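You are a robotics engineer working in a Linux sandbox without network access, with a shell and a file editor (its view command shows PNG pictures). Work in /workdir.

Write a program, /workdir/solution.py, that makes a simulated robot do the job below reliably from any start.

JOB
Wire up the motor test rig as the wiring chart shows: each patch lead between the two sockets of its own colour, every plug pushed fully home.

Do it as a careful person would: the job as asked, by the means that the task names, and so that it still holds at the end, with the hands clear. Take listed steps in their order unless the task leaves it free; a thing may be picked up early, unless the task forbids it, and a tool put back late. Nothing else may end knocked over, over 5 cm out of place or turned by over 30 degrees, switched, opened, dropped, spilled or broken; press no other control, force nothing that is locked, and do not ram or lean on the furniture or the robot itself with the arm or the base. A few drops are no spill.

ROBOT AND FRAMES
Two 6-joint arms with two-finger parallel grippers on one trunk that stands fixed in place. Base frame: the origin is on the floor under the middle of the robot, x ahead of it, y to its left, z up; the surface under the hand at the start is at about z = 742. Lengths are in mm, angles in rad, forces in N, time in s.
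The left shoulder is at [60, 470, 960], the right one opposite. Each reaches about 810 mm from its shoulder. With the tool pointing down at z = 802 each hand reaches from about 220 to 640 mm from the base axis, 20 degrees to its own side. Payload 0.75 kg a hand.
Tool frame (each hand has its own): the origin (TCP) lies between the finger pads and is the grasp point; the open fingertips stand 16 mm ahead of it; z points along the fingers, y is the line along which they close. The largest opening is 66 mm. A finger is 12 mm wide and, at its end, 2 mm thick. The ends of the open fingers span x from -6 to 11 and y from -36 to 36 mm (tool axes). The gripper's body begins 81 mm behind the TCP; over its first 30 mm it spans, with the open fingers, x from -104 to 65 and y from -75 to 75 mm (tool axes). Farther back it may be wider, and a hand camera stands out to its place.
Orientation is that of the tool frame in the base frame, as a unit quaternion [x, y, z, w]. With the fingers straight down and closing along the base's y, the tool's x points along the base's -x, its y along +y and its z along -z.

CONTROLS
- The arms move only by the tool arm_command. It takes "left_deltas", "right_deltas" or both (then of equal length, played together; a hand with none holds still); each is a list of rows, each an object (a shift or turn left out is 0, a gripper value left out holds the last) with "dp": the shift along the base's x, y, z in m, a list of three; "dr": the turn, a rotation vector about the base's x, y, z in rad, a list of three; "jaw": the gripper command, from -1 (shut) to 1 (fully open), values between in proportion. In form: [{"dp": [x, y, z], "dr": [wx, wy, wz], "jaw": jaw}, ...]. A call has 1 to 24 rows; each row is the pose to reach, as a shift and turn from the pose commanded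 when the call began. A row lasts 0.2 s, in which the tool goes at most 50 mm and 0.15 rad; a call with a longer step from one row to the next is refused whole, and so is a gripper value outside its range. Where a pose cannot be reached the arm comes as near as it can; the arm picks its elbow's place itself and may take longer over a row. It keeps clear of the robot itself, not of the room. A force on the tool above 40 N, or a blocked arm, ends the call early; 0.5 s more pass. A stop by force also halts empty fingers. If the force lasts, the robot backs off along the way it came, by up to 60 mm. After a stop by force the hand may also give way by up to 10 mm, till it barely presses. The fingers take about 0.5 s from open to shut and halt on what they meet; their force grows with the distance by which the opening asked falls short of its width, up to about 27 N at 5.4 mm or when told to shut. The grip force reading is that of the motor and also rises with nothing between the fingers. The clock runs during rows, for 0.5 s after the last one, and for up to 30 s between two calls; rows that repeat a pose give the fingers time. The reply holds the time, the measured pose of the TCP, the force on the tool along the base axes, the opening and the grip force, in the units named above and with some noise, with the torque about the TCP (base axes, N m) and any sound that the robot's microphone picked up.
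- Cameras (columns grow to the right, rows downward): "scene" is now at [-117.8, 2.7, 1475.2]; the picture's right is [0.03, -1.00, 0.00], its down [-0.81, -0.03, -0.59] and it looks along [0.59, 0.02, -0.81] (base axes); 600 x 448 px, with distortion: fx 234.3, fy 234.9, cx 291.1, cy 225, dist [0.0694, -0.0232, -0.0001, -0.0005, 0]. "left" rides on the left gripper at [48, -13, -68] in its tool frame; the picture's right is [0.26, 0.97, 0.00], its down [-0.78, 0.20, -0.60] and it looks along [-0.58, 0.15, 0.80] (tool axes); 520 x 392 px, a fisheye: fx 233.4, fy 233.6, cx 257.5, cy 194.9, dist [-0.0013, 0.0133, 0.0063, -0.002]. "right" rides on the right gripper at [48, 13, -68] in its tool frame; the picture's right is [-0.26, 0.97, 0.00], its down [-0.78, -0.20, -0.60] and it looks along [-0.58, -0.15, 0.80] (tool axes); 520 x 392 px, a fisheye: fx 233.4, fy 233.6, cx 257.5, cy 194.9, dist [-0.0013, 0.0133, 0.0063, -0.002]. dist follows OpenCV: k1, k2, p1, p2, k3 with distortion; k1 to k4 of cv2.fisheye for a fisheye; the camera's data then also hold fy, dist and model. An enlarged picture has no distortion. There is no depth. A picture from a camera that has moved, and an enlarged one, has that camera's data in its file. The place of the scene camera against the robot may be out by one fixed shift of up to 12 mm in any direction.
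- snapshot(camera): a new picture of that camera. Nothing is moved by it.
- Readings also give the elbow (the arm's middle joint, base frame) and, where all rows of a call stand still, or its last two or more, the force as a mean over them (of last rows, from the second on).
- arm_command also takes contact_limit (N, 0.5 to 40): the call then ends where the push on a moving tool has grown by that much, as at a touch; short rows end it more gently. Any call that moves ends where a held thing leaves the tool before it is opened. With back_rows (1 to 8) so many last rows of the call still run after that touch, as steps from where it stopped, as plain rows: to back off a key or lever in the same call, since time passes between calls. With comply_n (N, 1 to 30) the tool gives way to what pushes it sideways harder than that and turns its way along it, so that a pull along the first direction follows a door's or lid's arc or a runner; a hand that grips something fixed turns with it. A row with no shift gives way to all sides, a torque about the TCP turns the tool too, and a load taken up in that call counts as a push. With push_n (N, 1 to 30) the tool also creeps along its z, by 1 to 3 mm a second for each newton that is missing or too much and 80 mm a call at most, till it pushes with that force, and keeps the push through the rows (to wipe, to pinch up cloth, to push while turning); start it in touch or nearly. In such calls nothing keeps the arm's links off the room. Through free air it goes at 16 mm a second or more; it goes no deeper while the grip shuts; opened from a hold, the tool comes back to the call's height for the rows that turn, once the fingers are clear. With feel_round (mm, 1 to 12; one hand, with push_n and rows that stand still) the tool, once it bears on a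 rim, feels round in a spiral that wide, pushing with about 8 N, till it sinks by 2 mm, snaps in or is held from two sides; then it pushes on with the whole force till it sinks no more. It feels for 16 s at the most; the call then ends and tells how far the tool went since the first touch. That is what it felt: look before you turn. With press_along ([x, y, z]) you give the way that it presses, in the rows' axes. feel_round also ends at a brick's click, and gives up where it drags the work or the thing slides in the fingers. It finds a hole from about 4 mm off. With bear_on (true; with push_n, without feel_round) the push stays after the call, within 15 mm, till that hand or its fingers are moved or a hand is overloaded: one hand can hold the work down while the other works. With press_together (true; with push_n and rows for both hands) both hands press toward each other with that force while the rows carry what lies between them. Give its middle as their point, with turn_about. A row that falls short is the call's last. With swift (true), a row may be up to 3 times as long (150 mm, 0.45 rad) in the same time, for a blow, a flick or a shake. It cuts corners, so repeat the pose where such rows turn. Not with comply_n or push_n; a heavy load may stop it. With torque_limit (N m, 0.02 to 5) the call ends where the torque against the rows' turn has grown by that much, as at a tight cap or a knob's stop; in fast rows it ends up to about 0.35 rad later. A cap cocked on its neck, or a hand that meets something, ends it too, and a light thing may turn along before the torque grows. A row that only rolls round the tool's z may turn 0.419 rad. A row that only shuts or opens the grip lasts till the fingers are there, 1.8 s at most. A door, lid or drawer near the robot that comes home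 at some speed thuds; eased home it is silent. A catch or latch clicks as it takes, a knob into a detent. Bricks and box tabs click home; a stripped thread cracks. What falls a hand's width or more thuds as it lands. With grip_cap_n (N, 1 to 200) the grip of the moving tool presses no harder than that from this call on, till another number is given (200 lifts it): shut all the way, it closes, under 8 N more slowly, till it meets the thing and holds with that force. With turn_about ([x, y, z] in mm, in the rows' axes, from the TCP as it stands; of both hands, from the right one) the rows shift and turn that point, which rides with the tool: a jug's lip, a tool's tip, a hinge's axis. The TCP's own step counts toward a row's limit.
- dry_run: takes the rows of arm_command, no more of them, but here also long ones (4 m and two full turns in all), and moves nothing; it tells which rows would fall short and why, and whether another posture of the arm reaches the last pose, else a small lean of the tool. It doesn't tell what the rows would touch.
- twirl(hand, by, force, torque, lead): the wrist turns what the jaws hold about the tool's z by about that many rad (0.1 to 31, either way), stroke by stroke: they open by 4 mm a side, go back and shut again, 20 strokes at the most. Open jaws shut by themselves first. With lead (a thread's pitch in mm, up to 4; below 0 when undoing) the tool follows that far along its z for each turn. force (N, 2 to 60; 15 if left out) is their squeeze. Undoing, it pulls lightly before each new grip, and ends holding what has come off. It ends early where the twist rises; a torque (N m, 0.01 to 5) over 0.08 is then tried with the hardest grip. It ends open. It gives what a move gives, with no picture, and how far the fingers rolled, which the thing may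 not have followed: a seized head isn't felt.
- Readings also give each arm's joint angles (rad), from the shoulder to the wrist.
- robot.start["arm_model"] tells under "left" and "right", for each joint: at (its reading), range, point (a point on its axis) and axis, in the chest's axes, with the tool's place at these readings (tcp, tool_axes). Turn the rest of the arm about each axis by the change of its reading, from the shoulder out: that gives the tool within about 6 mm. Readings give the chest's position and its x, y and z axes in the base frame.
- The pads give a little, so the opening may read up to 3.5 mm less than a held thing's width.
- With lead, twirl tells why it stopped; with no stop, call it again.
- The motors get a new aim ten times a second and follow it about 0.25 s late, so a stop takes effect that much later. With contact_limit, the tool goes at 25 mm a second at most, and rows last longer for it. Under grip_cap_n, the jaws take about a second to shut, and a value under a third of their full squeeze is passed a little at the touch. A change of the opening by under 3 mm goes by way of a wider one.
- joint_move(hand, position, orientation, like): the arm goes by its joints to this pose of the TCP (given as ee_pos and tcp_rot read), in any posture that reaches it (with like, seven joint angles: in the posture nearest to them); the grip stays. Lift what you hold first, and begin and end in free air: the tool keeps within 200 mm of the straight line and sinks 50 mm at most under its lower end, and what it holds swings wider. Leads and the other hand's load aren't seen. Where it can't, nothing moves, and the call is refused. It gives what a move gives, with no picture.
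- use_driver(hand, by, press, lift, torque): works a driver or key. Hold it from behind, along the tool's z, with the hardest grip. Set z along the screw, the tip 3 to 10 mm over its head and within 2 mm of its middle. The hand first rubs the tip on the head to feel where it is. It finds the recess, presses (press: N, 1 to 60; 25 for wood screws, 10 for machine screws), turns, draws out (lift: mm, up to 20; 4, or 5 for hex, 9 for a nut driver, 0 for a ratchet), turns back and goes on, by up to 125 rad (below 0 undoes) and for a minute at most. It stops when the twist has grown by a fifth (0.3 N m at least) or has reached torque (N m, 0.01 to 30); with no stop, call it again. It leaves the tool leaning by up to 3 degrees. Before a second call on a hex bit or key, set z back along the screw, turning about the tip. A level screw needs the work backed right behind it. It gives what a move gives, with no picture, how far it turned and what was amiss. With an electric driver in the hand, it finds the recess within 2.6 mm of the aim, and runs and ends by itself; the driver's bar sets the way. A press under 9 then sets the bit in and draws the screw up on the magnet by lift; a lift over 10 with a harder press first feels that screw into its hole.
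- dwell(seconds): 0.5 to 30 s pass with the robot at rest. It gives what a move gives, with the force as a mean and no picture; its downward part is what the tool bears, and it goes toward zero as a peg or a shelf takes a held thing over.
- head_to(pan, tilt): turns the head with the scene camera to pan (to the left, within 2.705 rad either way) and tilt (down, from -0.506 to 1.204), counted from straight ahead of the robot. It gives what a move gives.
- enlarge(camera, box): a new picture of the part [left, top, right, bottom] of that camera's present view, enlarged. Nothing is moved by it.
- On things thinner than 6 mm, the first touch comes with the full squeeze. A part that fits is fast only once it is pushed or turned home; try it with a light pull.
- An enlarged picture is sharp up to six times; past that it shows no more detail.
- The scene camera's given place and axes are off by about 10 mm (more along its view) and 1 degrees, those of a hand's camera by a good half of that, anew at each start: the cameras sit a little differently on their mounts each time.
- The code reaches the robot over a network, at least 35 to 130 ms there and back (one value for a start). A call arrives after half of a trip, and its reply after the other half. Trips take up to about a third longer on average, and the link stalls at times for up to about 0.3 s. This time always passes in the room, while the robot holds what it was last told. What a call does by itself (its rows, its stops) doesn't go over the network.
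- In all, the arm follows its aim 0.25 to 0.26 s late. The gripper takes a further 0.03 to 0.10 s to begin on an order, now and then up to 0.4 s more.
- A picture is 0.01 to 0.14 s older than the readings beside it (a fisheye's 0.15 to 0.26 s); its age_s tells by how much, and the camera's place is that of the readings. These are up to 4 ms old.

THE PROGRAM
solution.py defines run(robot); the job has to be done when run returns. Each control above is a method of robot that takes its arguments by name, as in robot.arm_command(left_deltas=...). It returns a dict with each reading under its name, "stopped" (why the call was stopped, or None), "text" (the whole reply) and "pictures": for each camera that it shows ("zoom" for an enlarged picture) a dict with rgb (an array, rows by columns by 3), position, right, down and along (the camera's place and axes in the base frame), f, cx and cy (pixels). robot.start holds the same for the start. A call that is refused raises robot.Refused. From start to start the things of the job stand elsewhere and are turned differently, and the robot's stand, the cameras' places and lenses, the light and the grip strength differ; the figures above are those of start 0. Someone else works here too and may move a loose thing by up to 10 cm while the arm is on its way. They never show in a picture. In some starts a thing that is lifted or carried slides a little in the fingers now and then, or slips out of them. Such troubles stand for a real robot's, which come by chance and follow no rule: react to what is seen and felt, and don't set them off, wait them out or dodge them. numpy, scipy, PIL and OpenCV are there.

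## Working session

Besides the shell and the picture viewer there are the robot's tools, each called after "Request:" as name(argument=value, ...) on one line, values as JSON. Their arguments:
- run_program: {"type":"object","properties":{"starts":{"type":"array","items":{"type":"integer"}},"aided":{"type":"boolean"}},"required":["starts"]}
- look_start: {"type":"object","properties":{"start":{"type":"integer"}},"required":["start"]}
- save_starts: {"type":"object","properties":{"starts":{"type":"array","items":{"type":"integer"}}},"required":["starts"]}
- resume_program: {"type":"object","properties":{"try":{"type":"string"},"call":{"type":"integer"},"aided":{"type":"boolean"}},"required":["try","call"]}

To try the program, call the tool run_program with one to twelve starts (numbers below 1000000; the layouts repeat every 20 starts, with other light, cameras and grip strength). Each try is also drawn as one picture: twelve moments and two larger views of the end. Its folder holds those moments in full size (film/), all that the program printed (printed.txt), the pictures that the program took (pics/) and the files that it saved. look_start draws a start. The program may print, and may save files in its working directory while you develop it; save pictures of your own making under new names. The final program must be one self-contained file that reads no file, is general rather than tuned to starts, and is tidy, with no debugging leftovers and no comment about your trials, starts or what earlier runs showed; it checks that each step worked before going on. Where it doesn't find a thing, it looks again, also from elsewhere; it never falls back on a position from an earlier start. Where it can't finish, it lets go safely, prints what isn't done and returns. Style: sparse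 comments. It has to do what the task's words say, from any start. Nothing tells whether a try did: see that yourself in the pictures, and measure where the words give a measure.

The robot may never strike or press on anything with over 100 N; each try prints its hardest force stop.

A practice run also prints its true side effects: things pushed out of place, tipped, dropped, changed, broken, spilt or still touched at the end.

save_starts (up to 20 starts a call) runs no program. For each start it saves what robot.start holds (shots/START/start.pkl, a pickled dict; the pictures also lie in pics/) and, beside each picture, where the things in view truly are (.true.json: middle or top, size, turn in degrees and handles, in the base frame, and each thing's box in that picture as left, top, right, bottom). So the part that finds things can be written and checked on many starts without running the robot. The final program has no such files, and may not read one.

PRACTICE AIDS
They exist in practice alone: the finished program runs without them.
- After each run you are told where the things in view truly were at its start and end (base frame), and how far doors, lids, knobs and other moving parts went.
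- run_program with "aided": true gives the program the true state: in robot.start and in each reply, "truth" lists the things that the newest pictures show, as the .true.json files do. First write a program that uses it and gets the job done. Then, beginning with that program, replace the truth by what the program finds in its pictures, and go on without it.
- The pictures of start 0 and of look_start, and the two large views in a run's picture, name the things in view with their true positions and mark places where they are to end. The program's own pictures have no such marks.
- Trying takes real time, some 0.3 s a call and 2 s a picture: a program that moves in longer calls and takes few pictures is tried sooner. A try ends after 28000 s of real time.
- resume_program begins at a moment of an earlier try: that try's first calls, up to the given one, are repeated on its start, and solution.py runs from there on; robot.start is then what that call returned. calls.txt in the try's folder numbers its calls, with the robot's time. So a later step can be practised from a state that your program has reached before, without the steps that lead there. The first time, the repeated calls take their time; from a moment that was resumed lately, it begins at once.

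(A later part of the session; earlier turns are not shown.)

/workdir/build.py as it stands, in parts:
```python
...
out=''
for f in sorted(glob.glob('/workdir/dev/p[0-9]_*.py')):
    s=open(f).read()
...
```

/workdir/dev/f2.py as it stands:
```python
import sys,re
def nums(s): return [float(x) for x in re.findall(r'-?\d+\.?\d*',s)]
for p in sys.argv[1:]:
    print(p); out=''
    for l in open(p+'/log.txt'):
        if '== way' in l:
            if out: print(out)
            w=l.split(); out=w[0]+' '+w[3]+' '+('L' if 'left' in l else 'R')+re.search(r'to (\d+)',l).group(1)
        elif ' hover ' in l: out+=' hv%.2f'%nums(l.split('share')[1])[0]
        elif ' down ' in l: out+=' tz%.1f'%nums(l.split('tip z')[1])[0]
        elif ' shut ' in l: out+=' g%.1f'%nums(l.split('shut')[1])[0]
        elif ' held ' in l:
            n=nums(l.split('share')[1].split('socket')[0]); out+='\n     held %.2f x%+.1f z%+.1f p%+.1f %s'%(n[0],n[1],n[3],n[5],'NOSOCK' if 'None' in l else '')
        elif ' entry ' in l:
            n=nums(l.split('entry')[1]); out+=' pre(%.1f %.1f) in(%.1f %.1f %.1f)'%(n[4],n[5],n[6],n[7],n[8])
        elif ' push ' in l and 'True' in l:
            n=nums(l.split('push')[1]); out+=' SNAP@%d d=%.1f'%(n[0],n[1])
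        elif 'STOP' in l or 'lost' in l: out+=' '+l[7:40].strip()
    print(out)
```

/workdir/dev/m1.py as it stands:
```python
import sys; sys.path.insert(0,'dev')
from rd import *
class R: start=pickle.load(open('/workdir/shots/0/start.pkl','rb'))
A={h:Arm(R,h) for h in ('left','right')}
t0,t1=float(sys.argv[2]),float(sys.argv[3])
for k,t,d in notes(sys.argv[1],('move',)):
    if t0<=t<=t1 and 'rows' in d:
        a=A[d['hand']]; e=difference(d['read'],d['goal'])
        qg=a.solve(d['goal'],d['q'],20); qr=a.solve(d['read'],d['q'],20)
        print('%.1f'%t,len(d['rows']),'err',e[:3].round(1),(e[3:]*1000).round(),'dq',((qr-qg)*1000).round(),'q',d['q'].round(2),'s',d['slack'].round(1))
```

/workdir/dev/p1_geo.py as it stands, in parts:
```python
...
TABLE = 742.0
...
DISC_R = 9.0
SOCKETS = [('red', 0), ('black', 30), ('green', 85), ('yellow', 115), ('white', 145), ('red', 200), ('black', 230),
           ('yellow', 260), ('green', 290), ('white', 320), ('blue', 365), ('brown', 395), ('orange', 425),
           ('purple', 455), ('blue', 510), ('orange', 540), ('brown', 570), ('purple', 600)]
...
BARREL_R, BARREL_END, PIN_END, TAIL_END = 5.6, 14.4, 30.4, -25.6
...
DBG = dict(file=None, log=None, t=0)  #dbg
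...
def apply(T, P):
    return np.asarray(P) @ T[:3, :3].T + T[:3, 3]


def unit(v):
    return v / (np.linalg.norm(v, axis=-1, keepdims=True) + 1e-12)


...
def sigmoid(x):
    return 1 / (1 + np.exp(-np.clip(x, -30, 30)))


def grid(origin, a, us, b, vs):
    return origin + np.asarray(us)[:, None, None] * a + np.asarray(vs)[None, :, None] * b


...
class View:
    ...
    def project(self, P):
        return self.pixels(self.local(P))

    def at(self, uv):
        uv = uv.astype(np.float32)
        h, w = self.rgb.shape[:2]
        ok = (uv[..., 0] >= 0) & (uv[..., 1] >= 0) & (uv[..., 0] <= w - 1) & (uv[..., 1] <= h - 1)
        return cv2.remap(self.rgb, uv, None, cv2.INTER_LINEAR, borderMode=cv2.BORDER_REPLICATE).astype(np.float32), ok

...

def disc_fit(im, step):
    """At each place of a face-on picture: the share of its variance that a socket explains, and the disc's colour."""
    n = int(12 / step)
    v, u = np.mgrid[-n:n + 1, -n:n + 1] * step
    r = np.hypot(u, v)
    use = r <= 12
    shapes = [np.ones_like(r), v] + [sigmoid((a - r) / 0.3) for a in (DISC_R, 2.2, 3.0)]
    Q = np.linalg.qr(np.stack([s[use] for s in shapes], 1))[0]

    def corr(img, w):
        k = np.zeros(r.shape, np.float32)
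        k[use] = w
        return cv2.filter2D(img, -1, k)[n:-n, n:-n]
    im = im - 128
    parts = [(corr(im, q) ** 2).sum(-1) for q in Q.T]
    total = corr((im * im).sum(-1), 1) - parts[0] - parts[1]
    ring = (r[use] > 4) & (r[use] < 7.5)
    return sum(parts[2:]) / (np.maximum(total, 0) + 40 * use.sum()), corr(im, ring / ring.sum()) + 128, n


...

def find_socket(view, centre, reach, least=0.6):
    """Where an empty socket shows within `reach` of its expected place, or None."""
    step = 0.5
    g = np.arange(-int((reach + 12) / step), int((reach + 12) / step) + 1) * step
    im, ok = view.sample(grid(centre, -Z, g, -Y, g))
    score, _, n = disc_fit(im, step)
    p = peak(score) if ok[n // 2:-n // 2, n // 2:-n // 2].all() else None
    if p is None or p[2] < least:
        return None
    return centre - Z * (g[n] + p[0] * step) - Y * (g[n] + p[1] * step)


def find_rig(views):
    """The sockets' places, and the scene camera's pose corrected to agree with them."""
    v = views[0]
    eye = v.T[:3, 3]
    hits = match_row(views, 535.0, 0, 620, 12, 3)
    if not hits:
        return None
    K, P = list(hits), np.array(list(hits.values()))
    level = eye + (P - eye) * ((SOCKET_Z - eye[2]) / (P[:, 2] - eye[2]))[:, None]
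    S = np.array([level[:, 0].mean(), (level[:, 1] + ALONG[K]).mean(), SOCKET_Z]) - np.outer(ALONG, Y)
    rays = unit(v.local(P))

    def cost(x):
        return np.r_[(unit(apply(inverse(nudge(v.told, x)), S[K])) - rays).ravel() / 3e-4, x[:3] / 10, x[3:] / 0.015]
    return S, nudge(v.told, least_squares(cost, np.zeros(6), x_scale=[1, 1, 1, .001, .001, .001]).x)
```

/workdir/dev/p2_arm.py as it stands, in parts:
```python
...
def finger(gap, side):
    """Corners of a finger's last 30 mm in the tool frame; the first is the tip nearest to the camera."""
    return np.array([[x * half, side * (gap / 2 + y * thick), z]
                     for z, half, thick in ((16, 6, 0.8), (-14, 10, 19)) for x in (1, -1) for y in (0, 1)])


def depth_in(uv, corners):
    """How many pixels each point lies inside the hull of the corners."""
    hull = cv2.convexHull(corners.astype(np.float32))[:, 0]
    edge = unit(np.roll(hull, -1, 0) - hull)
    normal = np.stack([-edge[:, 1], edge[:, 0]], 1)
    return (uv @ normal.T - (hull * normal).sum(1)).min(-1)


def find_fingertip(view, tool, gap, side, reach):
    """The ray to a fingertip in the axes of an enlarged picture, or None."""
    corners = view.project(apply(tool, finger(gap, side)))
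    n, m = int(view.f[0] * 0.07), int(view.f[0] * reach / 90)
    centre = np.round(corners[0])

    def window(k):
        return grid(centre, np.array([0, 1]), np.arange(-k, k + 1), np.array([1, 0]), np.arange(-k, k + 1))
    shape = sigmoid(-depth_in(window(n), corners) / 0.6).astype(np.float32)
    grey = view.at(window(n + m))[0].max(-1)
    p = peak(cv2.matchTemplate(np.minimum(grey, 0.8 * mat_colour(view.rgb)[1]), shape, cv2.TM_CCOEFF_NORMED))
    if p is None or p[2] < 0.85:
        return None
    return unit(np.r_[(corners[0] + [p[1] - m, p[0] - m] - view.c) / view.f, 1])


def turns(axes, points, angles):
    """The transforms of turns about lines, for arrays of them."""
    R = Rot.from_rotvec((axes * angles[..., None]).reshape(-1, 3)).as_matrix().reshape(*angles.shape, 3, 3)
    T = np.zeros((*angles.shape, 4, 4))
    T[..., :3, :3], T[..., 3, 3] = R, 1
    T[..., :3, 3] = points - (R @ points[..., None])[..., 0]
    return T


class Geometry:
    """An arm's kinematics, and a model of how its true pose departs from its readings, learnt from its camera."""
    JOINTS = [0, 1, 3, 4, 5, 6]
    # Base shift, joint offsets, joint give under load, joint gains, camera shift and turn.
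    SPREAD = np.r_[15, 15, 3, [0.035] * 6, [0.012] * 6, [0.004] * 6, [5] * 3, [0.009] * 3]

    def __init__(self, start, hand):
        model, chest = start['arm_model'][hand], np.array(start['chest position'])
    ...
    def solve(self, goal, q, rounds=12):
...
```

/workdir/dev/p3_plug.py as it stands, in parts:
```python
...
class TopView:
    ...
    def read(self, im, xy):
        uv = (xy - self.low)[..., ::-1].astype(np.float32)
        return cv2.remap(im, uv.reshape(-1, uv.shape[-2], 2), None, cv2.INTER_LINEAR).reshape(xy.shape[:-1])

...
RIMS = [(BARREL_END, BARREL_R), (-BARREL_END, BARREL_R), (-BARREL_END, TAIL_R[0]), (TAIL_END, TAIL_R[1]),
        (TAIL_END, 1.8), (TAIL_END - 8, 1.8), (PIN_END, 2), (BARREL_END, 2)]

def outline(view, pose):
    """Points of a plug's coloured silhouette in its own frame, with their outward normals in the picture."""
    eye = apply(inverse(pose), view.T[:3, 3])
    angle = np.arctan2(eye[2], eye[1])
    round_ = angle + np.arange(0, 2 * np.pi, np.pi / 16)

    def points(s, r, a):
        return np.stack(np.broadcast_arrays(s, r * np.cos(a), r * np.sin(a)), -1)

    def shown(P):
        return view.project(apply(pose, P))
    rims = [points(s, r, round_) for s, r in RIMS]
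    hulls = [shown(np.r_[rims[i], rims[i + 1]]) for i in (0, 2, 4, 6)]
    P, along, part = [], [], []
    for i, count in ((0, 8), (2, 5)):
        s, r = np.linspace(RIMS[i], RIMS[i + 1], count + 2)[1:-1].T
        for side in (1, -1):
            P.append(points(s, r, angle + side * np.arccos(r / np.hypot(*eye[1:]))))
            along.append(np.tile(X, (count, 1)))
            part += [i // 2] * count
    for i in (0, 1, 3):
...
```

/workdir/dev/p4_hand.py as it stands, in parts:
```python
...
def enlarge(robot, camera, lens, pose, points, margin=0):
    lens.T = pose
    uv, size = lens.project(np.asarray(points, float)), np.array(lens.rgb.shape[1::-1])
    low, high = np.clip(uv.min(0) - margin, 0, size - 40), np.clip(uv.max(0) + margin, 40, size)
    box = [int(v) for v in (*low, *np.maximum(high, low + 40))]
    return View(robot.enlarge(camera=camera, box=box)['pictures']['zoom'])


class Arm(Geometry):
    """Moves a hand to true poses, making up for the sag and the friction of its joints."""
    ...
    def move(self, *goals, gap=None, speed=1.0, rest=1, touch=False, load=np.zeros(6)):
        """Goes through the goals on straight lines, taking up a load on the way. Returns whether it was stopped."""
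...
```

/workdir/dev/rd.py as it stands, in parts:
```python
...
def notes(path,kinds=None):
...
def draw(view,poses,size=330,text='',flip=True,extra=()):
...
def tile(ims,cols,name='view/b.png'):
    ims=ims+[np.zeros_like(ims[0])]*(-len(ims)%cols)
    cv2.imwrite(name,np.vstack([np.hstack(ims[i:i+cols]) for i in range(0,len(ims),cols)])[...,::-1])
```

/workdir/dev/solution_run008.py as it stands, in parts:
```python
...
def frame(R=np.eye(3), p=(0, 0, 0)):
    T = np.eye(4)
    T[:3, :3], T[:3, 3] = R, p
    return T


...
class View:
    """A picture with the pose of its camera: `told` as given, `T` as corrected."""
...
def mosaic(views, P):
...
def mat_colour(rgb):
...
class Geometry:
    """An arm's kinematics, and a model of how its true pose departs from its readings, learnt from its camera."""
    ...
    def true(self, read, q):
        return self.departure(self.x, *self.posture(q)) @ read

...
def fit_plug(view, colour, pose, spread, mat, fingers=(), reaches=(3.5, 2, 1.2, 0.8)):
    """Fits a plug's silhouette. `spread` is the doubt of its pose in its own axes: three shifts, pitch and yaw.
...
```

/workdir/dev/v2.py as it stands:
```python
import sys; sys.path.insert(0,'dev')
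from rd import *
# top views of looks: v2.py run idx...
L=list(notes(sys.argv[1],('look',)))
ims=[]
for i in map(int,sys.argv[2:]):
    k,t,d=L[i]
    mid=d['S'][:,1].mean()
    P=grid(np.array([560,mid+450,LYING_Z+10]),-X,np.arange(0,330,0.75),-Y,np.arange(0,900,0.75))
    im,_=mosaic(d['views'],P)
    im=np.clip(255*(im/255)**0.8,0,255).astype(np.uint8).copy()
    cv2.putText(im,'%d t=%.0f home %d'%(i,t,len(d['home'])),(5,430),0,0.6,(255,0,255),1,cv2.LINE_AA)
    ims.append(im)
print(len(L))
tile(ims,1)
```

```bash
cd /workdir && python3 - <<'E'
s=open('dev/p1_geo.py').read()
a=s.index("def disc_fit(im, step):"); b=s.index("    Q = np.linalg.qr")
s=s[:a]+'''def socket_shapes(u, v):
    """What a socket on its panel is made of: ground, slope of the light, disc, hole and metal ring."""
    r = np.hypot(u, v)
    return np.stack([np.ones_like(r), v] + [sigmoid((a - r) / 0.3) for a in (DISC_R, 2.2, 3.0)], 1)


def disc_fit(im, step):
    """At each place of a face-on picture: the share of its variance that a socket explains, and the disc's colour."""
    n = int(12 / step)
    v, u = np.mgrid[-n:n + 1, -n:n + 1] * step
    r = np.hypot(u, v)
    use = r <= 12
'''+s[b:]
s=s.replace("np.linalg.qr(np.stack([s[use] for s in shapes], 1))[0]","np.linalg.qr(socket_shapes(u[use], v[use]))[0]")
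a=s.index("def find_socket("); b=s.index("def find_rig(")
s=s[:a]+'''def depth_in(uv, corners):
    """How many pixels each point lies inside the hull of the corners."""
    hull = cv2.convexHull(corners.astype(np.float32))[:, 0]
    edge = unit(np.roll(hull, -1, 0) - hull)
    normal = np.stack([-edge[:, 1], edge[:, 0]], 1)
    return (uv @ normal.T - (hull * normal).sum(1)).min(-1)


def find_socket(view, centre, reach, hidden=()):
    """Where an empty socket shows within `reach` of its expected place, or None. `hidden` are bodies before it."""
    g = np.arange(-reach - 11, reach + 11, 0.5)
    P = grid(centre, Z, g, Y, g)
    uv = view.project(P)
    im, ok = view.at(uv)
    for corners in hidden:
        ok &= depth_in(uv, view.project(corners)) < -0.01 * view.f[0]
    rgb, (u, v) = im[ok], (P[ok] - centre)[:, 1:].T

    def misfit(c, use):
        A = socket_shapes(u[use] - c[0], v[use] - c[1])
        return [rgb[use] - B @ np.linalg.solve(B.T @ B + 1e-3 * np.eye(B.shape[1]), B.T @ rgb[use]) for B in (A, A[:, :2], A[:, :3])]

    def near(c, r=11):
        return np.hypot(u - c[0], v - c[1]) < r

    def merit(c):
        if near(c, 4).sum() < 60:
            return 0, 0
        full, ground, disc = [(e * e).sum() + 10 * len(e) for e in misfit(c, near(c))]
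        return 1 - full / ground, 1 - full / disc
    steps = np.arange(-reach, reach + 0.1, 1.5)
    c = max(((a, b) for a in steps for b in steps), key=lambda c: sum(merit(c)))
    if sum(merit(c)) > 0.3:
        use = near(c)
        c = least_squares(lambda x: misfit(x, use)[0].ravel(), c, loss='soft_l1', f_scale=8, xtol=1e-3, ftol=1e-4).x
    whole, core = merit(c)
    DBG['sock'] = whole, core  #dbg
    return centre + np.r_[0, c] if whole > 0.45 and core > 0.12 and np.abs(c).max() < reach + 1 else None


'''+s[b:]
open('dev/p1_geo.py','w').write(s)
s=open('dev/p2_arm.py').read()
a=s.index("def depth_in("); b=s.index("def find_fingertip(")
s=s[:a]+s[b:]
open('dev/p2_arm.py','w').write(s)
s=open('dev/p3_plug.py').read()
s=s.replace('''def outline(view, pose):''','''def plug_bodies(pose):
    """The barrel, tail, cable stub and pin of a plug, each as the points of its two rims."""
    a = np.arange(0, 2 * np.pi, np.pi / 8)
    rims = [np.c_[np.full(len(a), s), r * np.cos(a), r * np.sin(a)] for s, r in RIMS]
    return [apply(pose, np.r_[rims[i], rims[i + 1]]) for i in (0, 2, 4, 6)]


def outline(view, pose):''')
s=s.replace("hulls = [shown(np.r_[rims[i], rims[i + 1]]) for i in (0, 2, 4, 6)]","hulls = [view.project(body) for body in plug_bodies(pose)]")
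open('dev/p3_plug.py','w').write(s)
E
cat > dev/s1.py <<'E'
import sys,time; sys.path.insert(0,'dev')
from rd import *
ims=[]
for run in sorted(glob.glob('runs/012_start*')):
    out=[]
    for k,t,d in notes(run,('held','pre')):
        v=d['view']
        hid=[apply(v.tool,finger(d['gap'],s)) for s in (1,-1)]+plug_bodies(d['seen'])
        t0=time.time(); f=find_socket(v,d['socket'],5,hid); dt=time.time()-t0
        w,c=DBG['sock']
        if k=='held': ref=f; out.append('\n%.0f %s %.2f %.2f'%(t,d['colour'][:3],w,c))
        else:
            out.append('| %.2f %.2f %s'%(w,c,None if f is None or ref is None else (f-ref)[1:].round(1)))
        if f is None or k=='pre' and ref is not None and np.abs(f-ref).max()>0.6:
            ims.append(draw(v,[],240,'%s %s %.0f'%(run[-1],k,t),extra=[f]))
    print(run,dt,' '.join(out))
tile(ims[:20],5)
E
python3 dev/s1.py
```

```text
runs/012_start0 0.03475022315979004 
66 whi 0.86 0.85 | 0.00 0.00 None 
74 whi 0.85 0.84 | 0.00 0.00 None 
82 whi 0.85 0.84 | 0.00 0.00 None 
118 whi 0.89 0.82 | 0.42 0.40 None 
148 gre 0.78 0.25 | 0.42 0.28 None 
181 gre 0.48 0.31 | 0.35 0.24 None 
210 bla 0.77 0.38 | 0.33 0.33 None 
242 bla 0.73 0.49 | 0.34 0.28 None 
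250 bla 0.73 0.49 | 0.00 0.00 None 
291 bro 0.80 0.29 | 0.39 0.39 None
runs/012_start1 0.02350783348083496 
67 gre 0.77 0.17 | 0.28 0.25 None 
75 gre 0.78 0.21 | 0.86 0.39 [-0.6  0.5] 
82 gre 0.78 0.20 | 0.39 0.19 None 
90 gre 0.77 0.17 | 0.00 0.00 None 
117 whi 0.90 0.86 | 0.00 0.00 None 
147 whi 0.87 0.87 | 0.00 0.00 None 
177 bla 0.81 0.33 | 0.30 0.30 None 
207 bla 0.81 0.56 | 0.35 0.31 None 
237 pur 0.77 0.67 | 0.18 0.14 None 
266 pur 0.85 0.43 | 0.83 0.47 [-0.1 -0.8] 
274 pur 0.82 0.41 | 0.82 0.55 [-0.4 -1.1] 
282 pur 0.80 0.37 | 0.85 0.36 [-0.1  1.3] 
290 pur 0.80 0.39 | 0.83 0.54 [-0.4 -0.8] 
317 bro 0.80 0.31 | 0.41 0.38 None
runs/012_start3 0.01916027069091797 
70 gre 0.78 0.20 | 0.43 0.32 None 
78 gre 0.79 0.21 | 0.00 0.00 None 
86 gre 0.78 0.20 | 0.33 0.23 None 
115 bla 0.78 0.31 | 0.32 0.32 None 
145 bla 0.79 0.64 | 0.38 0.36 None 
176 blu 0.82 0.53 | 0.37 0.25 None 
215 bro 0.00 0.00 | 0.39 0.31 None 
224 bro 0.81 0.31 | 0.44 0.44 None 
251 bro 0.81 0.54 | 0.37 0.31 None
runs/012_start4 0.01946282386779785 
68 bla 0.82 0.52 | 0.00 0.00 None 
76 bla 0.66 0.24 | 0.53 0.52 [5.5 2.4] 
105 bro 0.82 0.24 | 0.29 0.29 None 
135 red 0.84 0.63 | 0.52 0.52 [4.9 2.3] 
143 red 0.80 0.55 | 0.00 0.00 None 
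150 red 0.83 0.61 | 0.32 0.26 None 
158 red 0.82 0.59 | 0.51 0.51 [5.1 2.2] 
186 blu 0.86 0.49 | 0.00 0.00 None 
216 bla 0.76 0.32 | 0.49 0.47 [5.1 2.7] 
224 bla 0.71 0.45 | 0.50 0.49 [5.1 2.2] 
255 blu 0.80 0.72 | 0.00 0.00 None 
284 pur 0.88 0.63 | 0.40 0.40 None 
291 pur 0.87 0.47 | 0.37 0.24 None 
322 pur 0.83 0.69 | 0.00 0.00 None
```

```bash
cd /workdir && cat > dev/s2.py <<'E'
import sys,time; sys.path.insert(0,'dev')
from rd import *
ims=[]
for run,ts in (('runs/012_start0',(66,181)),('runs/012_start3',(215,176)),('runs/012_start4',(76,186))):
  N=list(notes(run,('held','pre')))
  for w in ts:
    i=min(range(0,len(N)),key=lambda i:abs(N[i][1]-w)+(N[i][0]!='held')*99)
    for k,t,d in N[i:i+2]:
        v=d['view']; v.rgb=v.rgb.copy()
        hid=[apply(v.tool,finger(d['gap'],s)) for s in (1,-1)]+plug_bodies(d['seen'])
        f=find_socket(v,d['socket'],5,hid)
        for h in hid: cv2.polylines(v.rgb,[cv2.convexHull(v.project(h).astype(np.int32))],True,(255,255,0),2)
        ims.append(draw(v,[],290,'%s %s %.0f'%(run[-1],k,t),extra=[f]))
tile(ims,4)
E
python3 dev/s2.py
```

```text
(no output)
```

View /workdir/view/b.png

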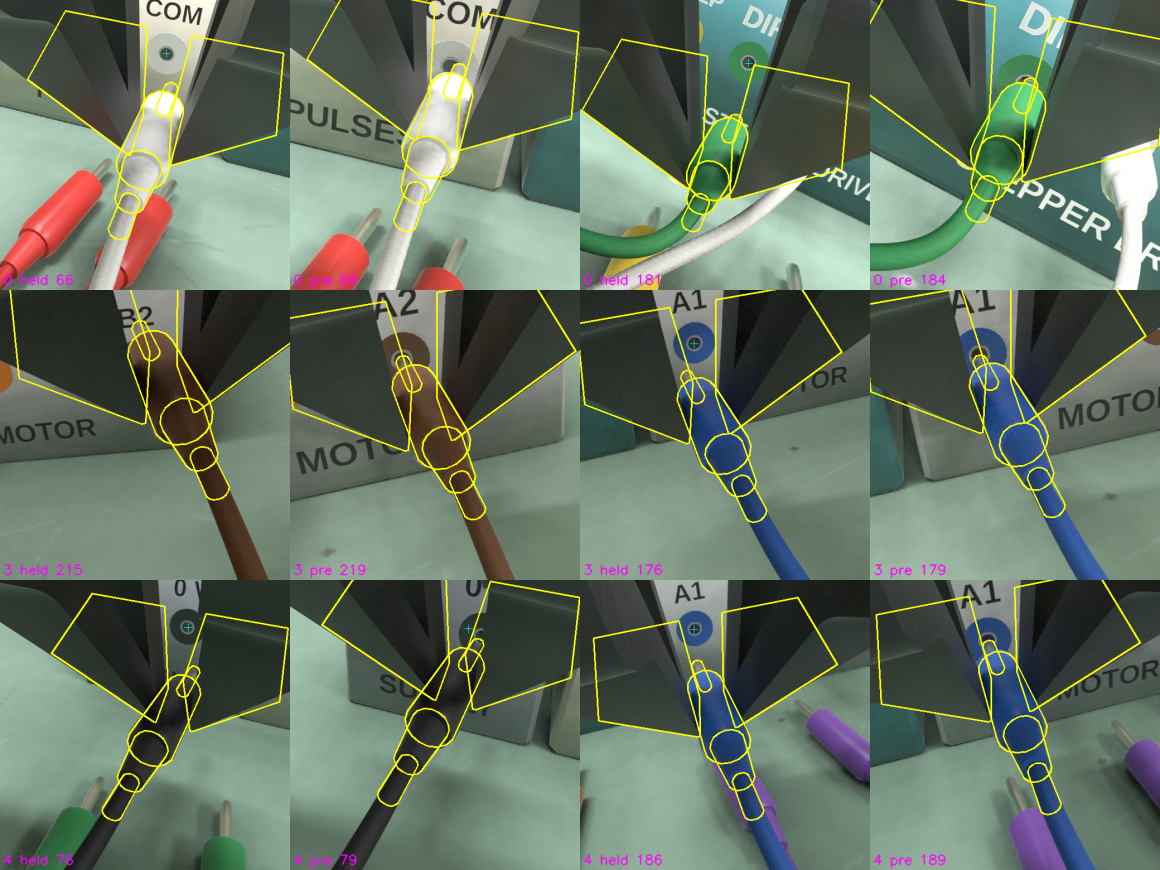

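```bash
cd /workdir && python3 - <<'E'
import sys,json,glob; sys.path.insert(0,'/workdir/dev')
from rd import *
for s in range(20):
    f=glob.glob('/workdir/shots/%d/pics/*scene*.true.json'%s)[0]
    T=json.load(open(f)); T=T if isinstance(T,list) else list(T.values())[0]
    if s==0: print(T[0], [t.get('name') for t in T])
ims=[]
for s in (0,2,5,7,11,17):
    st=pickle.load(open('/workdir/shots/%d/start.pkl'%s,'rb'))
    v=View(st['pictures']['scene'])
    P=grid(np.array([900,900,TABLE]),-X,np.arange(0,760,2.6),-Y,np.arange(0,1560,2.6))
    im=mosaic([v],P)[0].astype(np.uint8).copy()
    cv2.putText(im,str(s),(5,285),0,0.6,(255,0,255),1); ims.append(im)
tile(ims,2)
print(Geometry(st,'left').limits.T, Geometry(st,'left').points, Geometry(st,'left').axes, Geometry(st,'left').q0)
E
```

```text
Traceback (most recent call last):
  File "<stdin>", line 6, in <module>
TypeError: 'float' object is not subscriptable
```

View /workdir/view/b.png

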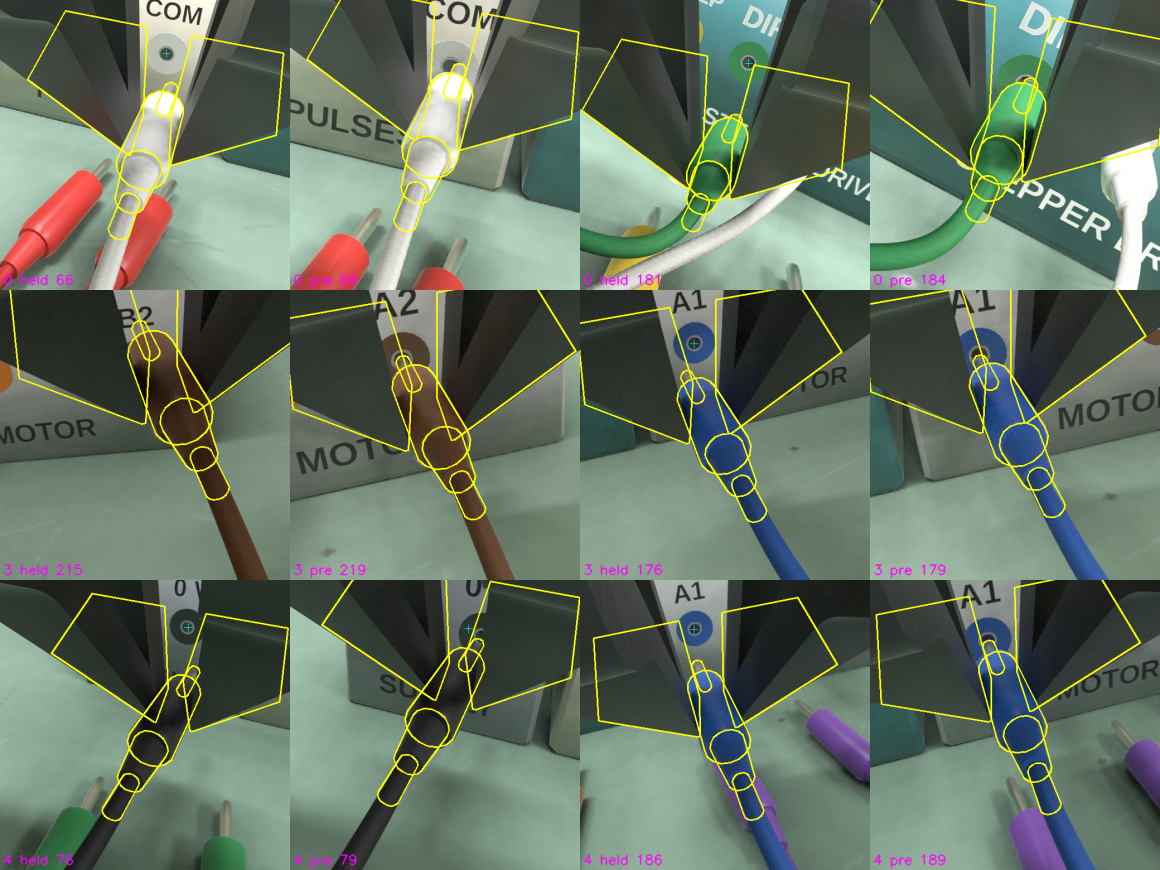

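```bash
cd /workdir && python3 - <<'E'
import sys,json,glob; sys.path.insert(0,'/workdir/dev')
from rd import *
ims=[]
for s in (0,2,5,7,11,17):
    st=pickle.load(open('/workdir/shots/%d/start.pkl'%s,'rb'))
    v=View(st['pictures']['scene'])
    P=grid(np.array([900,900,TABLE]),-X,np.arange(0,760,2.6),-Y,np.arange(0,1560,2.6))
    im=mosaic([v],P)[0].astype(np.uint8).copy()
    cv2.putText(im,str(s),(5,285),0,0.6,(255,0,255),1); ims.append(im)
tile(ims,2)
for h in ('left','right'):
    g=Geometry(st,h); print(g.limits.T, g.points, g.axes, g.q0, g.tool0,sep='\n')
E
```

```text
[[-3.05 -1.82  0.03 -3.05 -1.83 -3.05]
 [ 3.05  1.22  3.11  3.05  2.2   3.05]]
[[  60.2  470.   911.9]
 [  60.2  470.   959.9]
 [ 146.   312.1 1207.4]
 [ 239.2  140.7 1251.1]
 [ 285.8   54.9 1272.9]
 [ 284.6   57.1 1168.2]]
[[ 0.    0.   -1.  ]
 [ 0.88  0.48  0.  ]
 [ 0.88  0.48  0.  ]
 [-0.47  0.86 -0.22]
 [ 0.88  0.48 -0.  ]
 [ 0.01 -0.02  1.  ]]
[1.07 0.43 0.92 0.   1.81 1.07]
[[  -1.      0.     -0.01  283.6 ]
 [   0.      1.      0.02   59.1 ]
 [   0.01    0.02   -1.   1073.2 ]
 [   0.      0.      0.      1.  ]]
[[-3.05 -1.82  0.03 -3.05 -1.83 -3.05]
 [ 3.05  1.22  3.11  3.05  2.2   3.05]]
[[  60.2 -470.   911.8]
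 [  60.2 -470.   959.9]
 [ 123.2 -394.6 1249.5]
 [ 249.9 -243.  1280.4]
 [ 313.3 -167.2 1295.8]
 [ 311.8 -168.5 1191.1]]
[[ 0.    0.    1.  ]
 [-0.77  0.64  0.  ]
 [-0.77  0.64  0.  ]
 [ 0.63  0.76  0.15]
 [-0.77  0.64  0.  ]
 [-0.01 -0.01 -1.  ]]
[0.87 0.13 1.29 0.   1.74 0.87]
[[  -1.     -0.01   -0.01  310.5 ]
 [  -0.      1.     -0.01 -169.8 ]
 [   0.01   -0.01   -1.   1096.1 ]
 [   0.      0.      0.      1.  ]]
```

View /workdir/view/b.png

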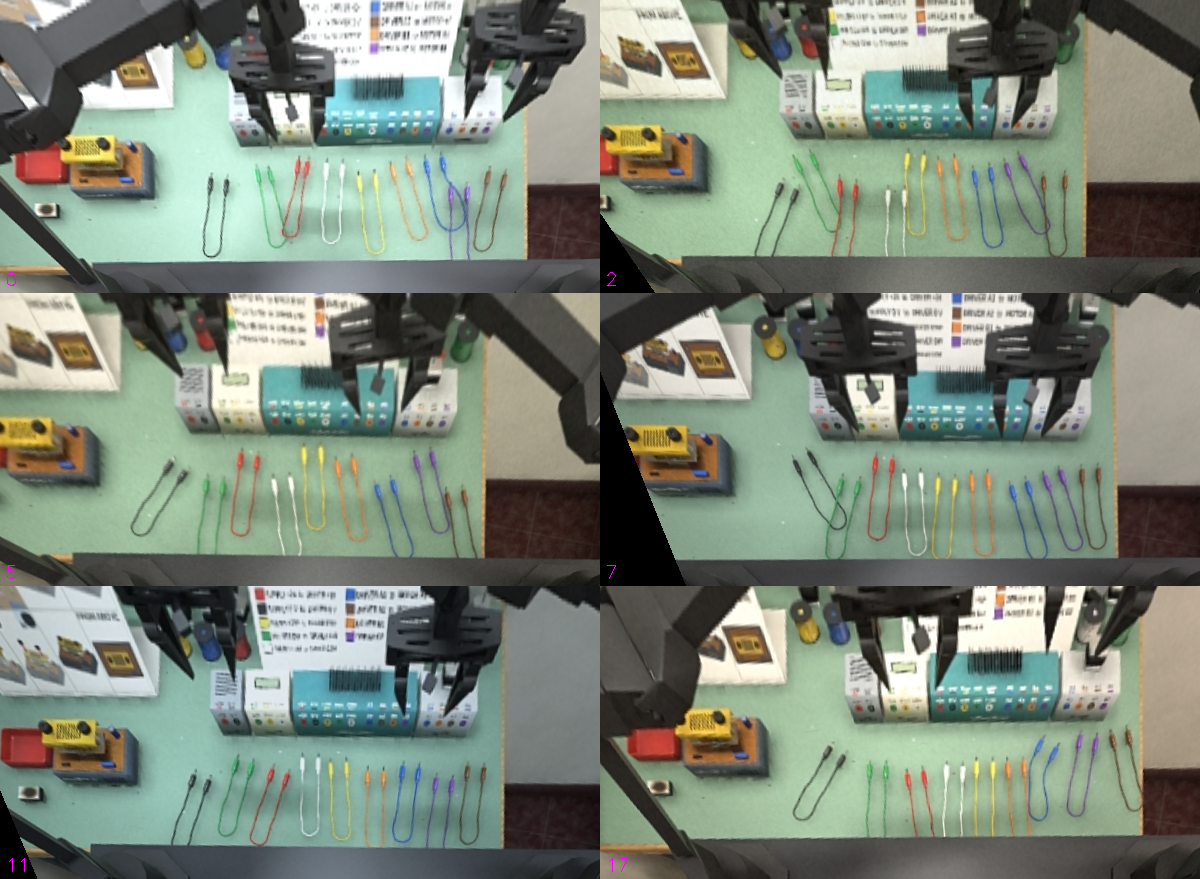

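```bash
cd /workdir
cat > dev/s3.py <<'E'
import sys,time; sys.path.insert(0,'dev')
from rd import *
def proud(views,S,k,mat):
    v=min(views, key=lambda v: np.abs(v.project(S[k]) / v.rgb.shape[1::-1] - 0.5).max())
    disc=S[k]+[[0,10*np.cos(a),10*np.sin(a)] for a in np.arange(0,6.3,.4)]
    fits=[]
    for p in (0,4,8):
        pose,share=fit_plug(v,SOCKETS[k][0],frame(p=S[k]-(BARREL_END+p)*X),np.array([3,.5,.05,.002,.02]),mat,[(disc,False)],(2,1.2,0.8))
        fits.append((DBG['miss'] if share else 9,share,S[k,0]-BARREL_END-pose[0,3]))
    return min(fits), find_socket(v,S[k],2) is not None
for run in sys.argv[1:]:
    L=list(notes(run,('look',)))
    for k,t,d in (L[len(L)//2],L[-1]):
        mat=mat_colour(d['views'][1].rgb)
        R=[proud(d['views'],d['S'],k,mat) for k in range(18)]
        print(run[-10:],'%.0f'%t,'IN ',' '.join('%s%d:%.1f(%.0f)%s'%(SOCKETS[k][0][:3],k,r[0][2],r[0][1]*100,'H'*r[1]) for k,r in enumerate(R) if k in d['home']))
        print('     OUT',' '.join('%s%d:%.0f%s'%(SOCKETS[k][0][:3],k,r[0][1]*100,'' if r[1] else 'NOHOLE') for k,r in enumerate(R) if k not in d['home']))
E
python3 dev/s3.py runs/009_start*
```

```text
009_start0 488 IN  bla1:-0.4(98) gre2:0.3(100) whi4:-0.2(100) bla6:-0.1(98) gre8:1.3(88) bro11:0.4(100) ora12:0.1(100) pur13:-0.2(100) bro16:0.1(98) pur17:-0.1(100)
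     OUT red0:0 yel3:0 red5:0 yel7:0 whi9:0 blu10:0 blu14:0 ora15:0
009_start0 832 IN  red0:0.1(100) bla1:-0.1(88) gre2:0.5(100) yel3:1.3(95) whi4:-0.2(100) red5:0.2(100) bla6:-0.4(98) gre8:1.0(95) bro11:0.6(100) ora12:-0.0(100) pur13:-0.2(100) bro16:0.1(100) pur17:-0.0(100)
     OUT yel7:0 whi9:0 blu10:0 blu14:0 ora15:0
009_start1 542 IN  red0:-0.5(100) bla1:-0.6(81) gre2:0.3(93) bla6:-0.5(95) whi9:-0.9(93)H bro11:-0.2(98) ora12:-0.4(100) bro16:-0.6(100)
     OUT yel3:0 whi4:0 red5:0 yel7:0 gre8:0 blu10:0 pur13:0 blu14:0 ora15:0 pur17:0
009_start1 930 IN  red0:-0.5(100) bla1:-0.0(79) gre2:0.3(93) yel3:0.3(100) red5:-0.0(100) bla6:-0.5(88) yel7:-0.3(100) whi9:-1.2(90)H bro11:0.6(92) ora12:-0.0(88) ora15:-0.8(100) bro16:-0.6(95) pur17:-0.1(100)
     OUT whi4:0 gre8:0 blu10:0 pur13:0 blu14:0
009_start2 626 IN  gre2:0.6(100) yel3:0.3(62) yel7:0.8(98) gre8:1.1(93) pur13:0.6(100) bro16:0.2(98) pur17:0.2(100)
     OUT red0:0 bla1:0 whi4:0 red5:0 bla6:0 whi9:0 blu10:0 bro11:0 ora12:0 blu14:0 ora15:0
009_start2 1048 IN  red0:0.4(100) gre2:0.7(98) yel3:0.7(82) whi4:-0.2(100) yel7:0.9(98) gre8:1.3(93) ora12:0.2(100) pur13:1.0(100) blu14:0.6(100) ora15:-0.2(100) bro16:0.1(95) pur17:0.2(100)
     OUT bla1:0 red5:0 bla6:0 whi9:0 blu10:0 bro11:0
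009_start3 551 IN  red0:0.4(100) bla1:0.1(76) gre2:1.0(100) gre8:1.6(88) bro11:0.6(100) ora12:0.1(100) blu14:1.3(100) bro16:0.7(100)
     OUT yel3:0 whi4:0 red5:0 bla6:0 yel7:0 whi9:0 blu10:0 pur13:0 ora15:0 pur17:0
009_start3 837 IN  red0:0.3(100) bla1:-0.1(69) gre2:1.1(100) yel3:0.7(100) whi4:0.1(100) yel7:0.5(100) gre8:1.2(95) bro11:0.4(95) ora12:0.1(100) blu14:1.4(100) ora15:0.1(100) bro16:0.7(100)
     OUT red5:0 bla6:0 whi9:0 blu10:0 pur13:0 pur17:98NOHOLE
```

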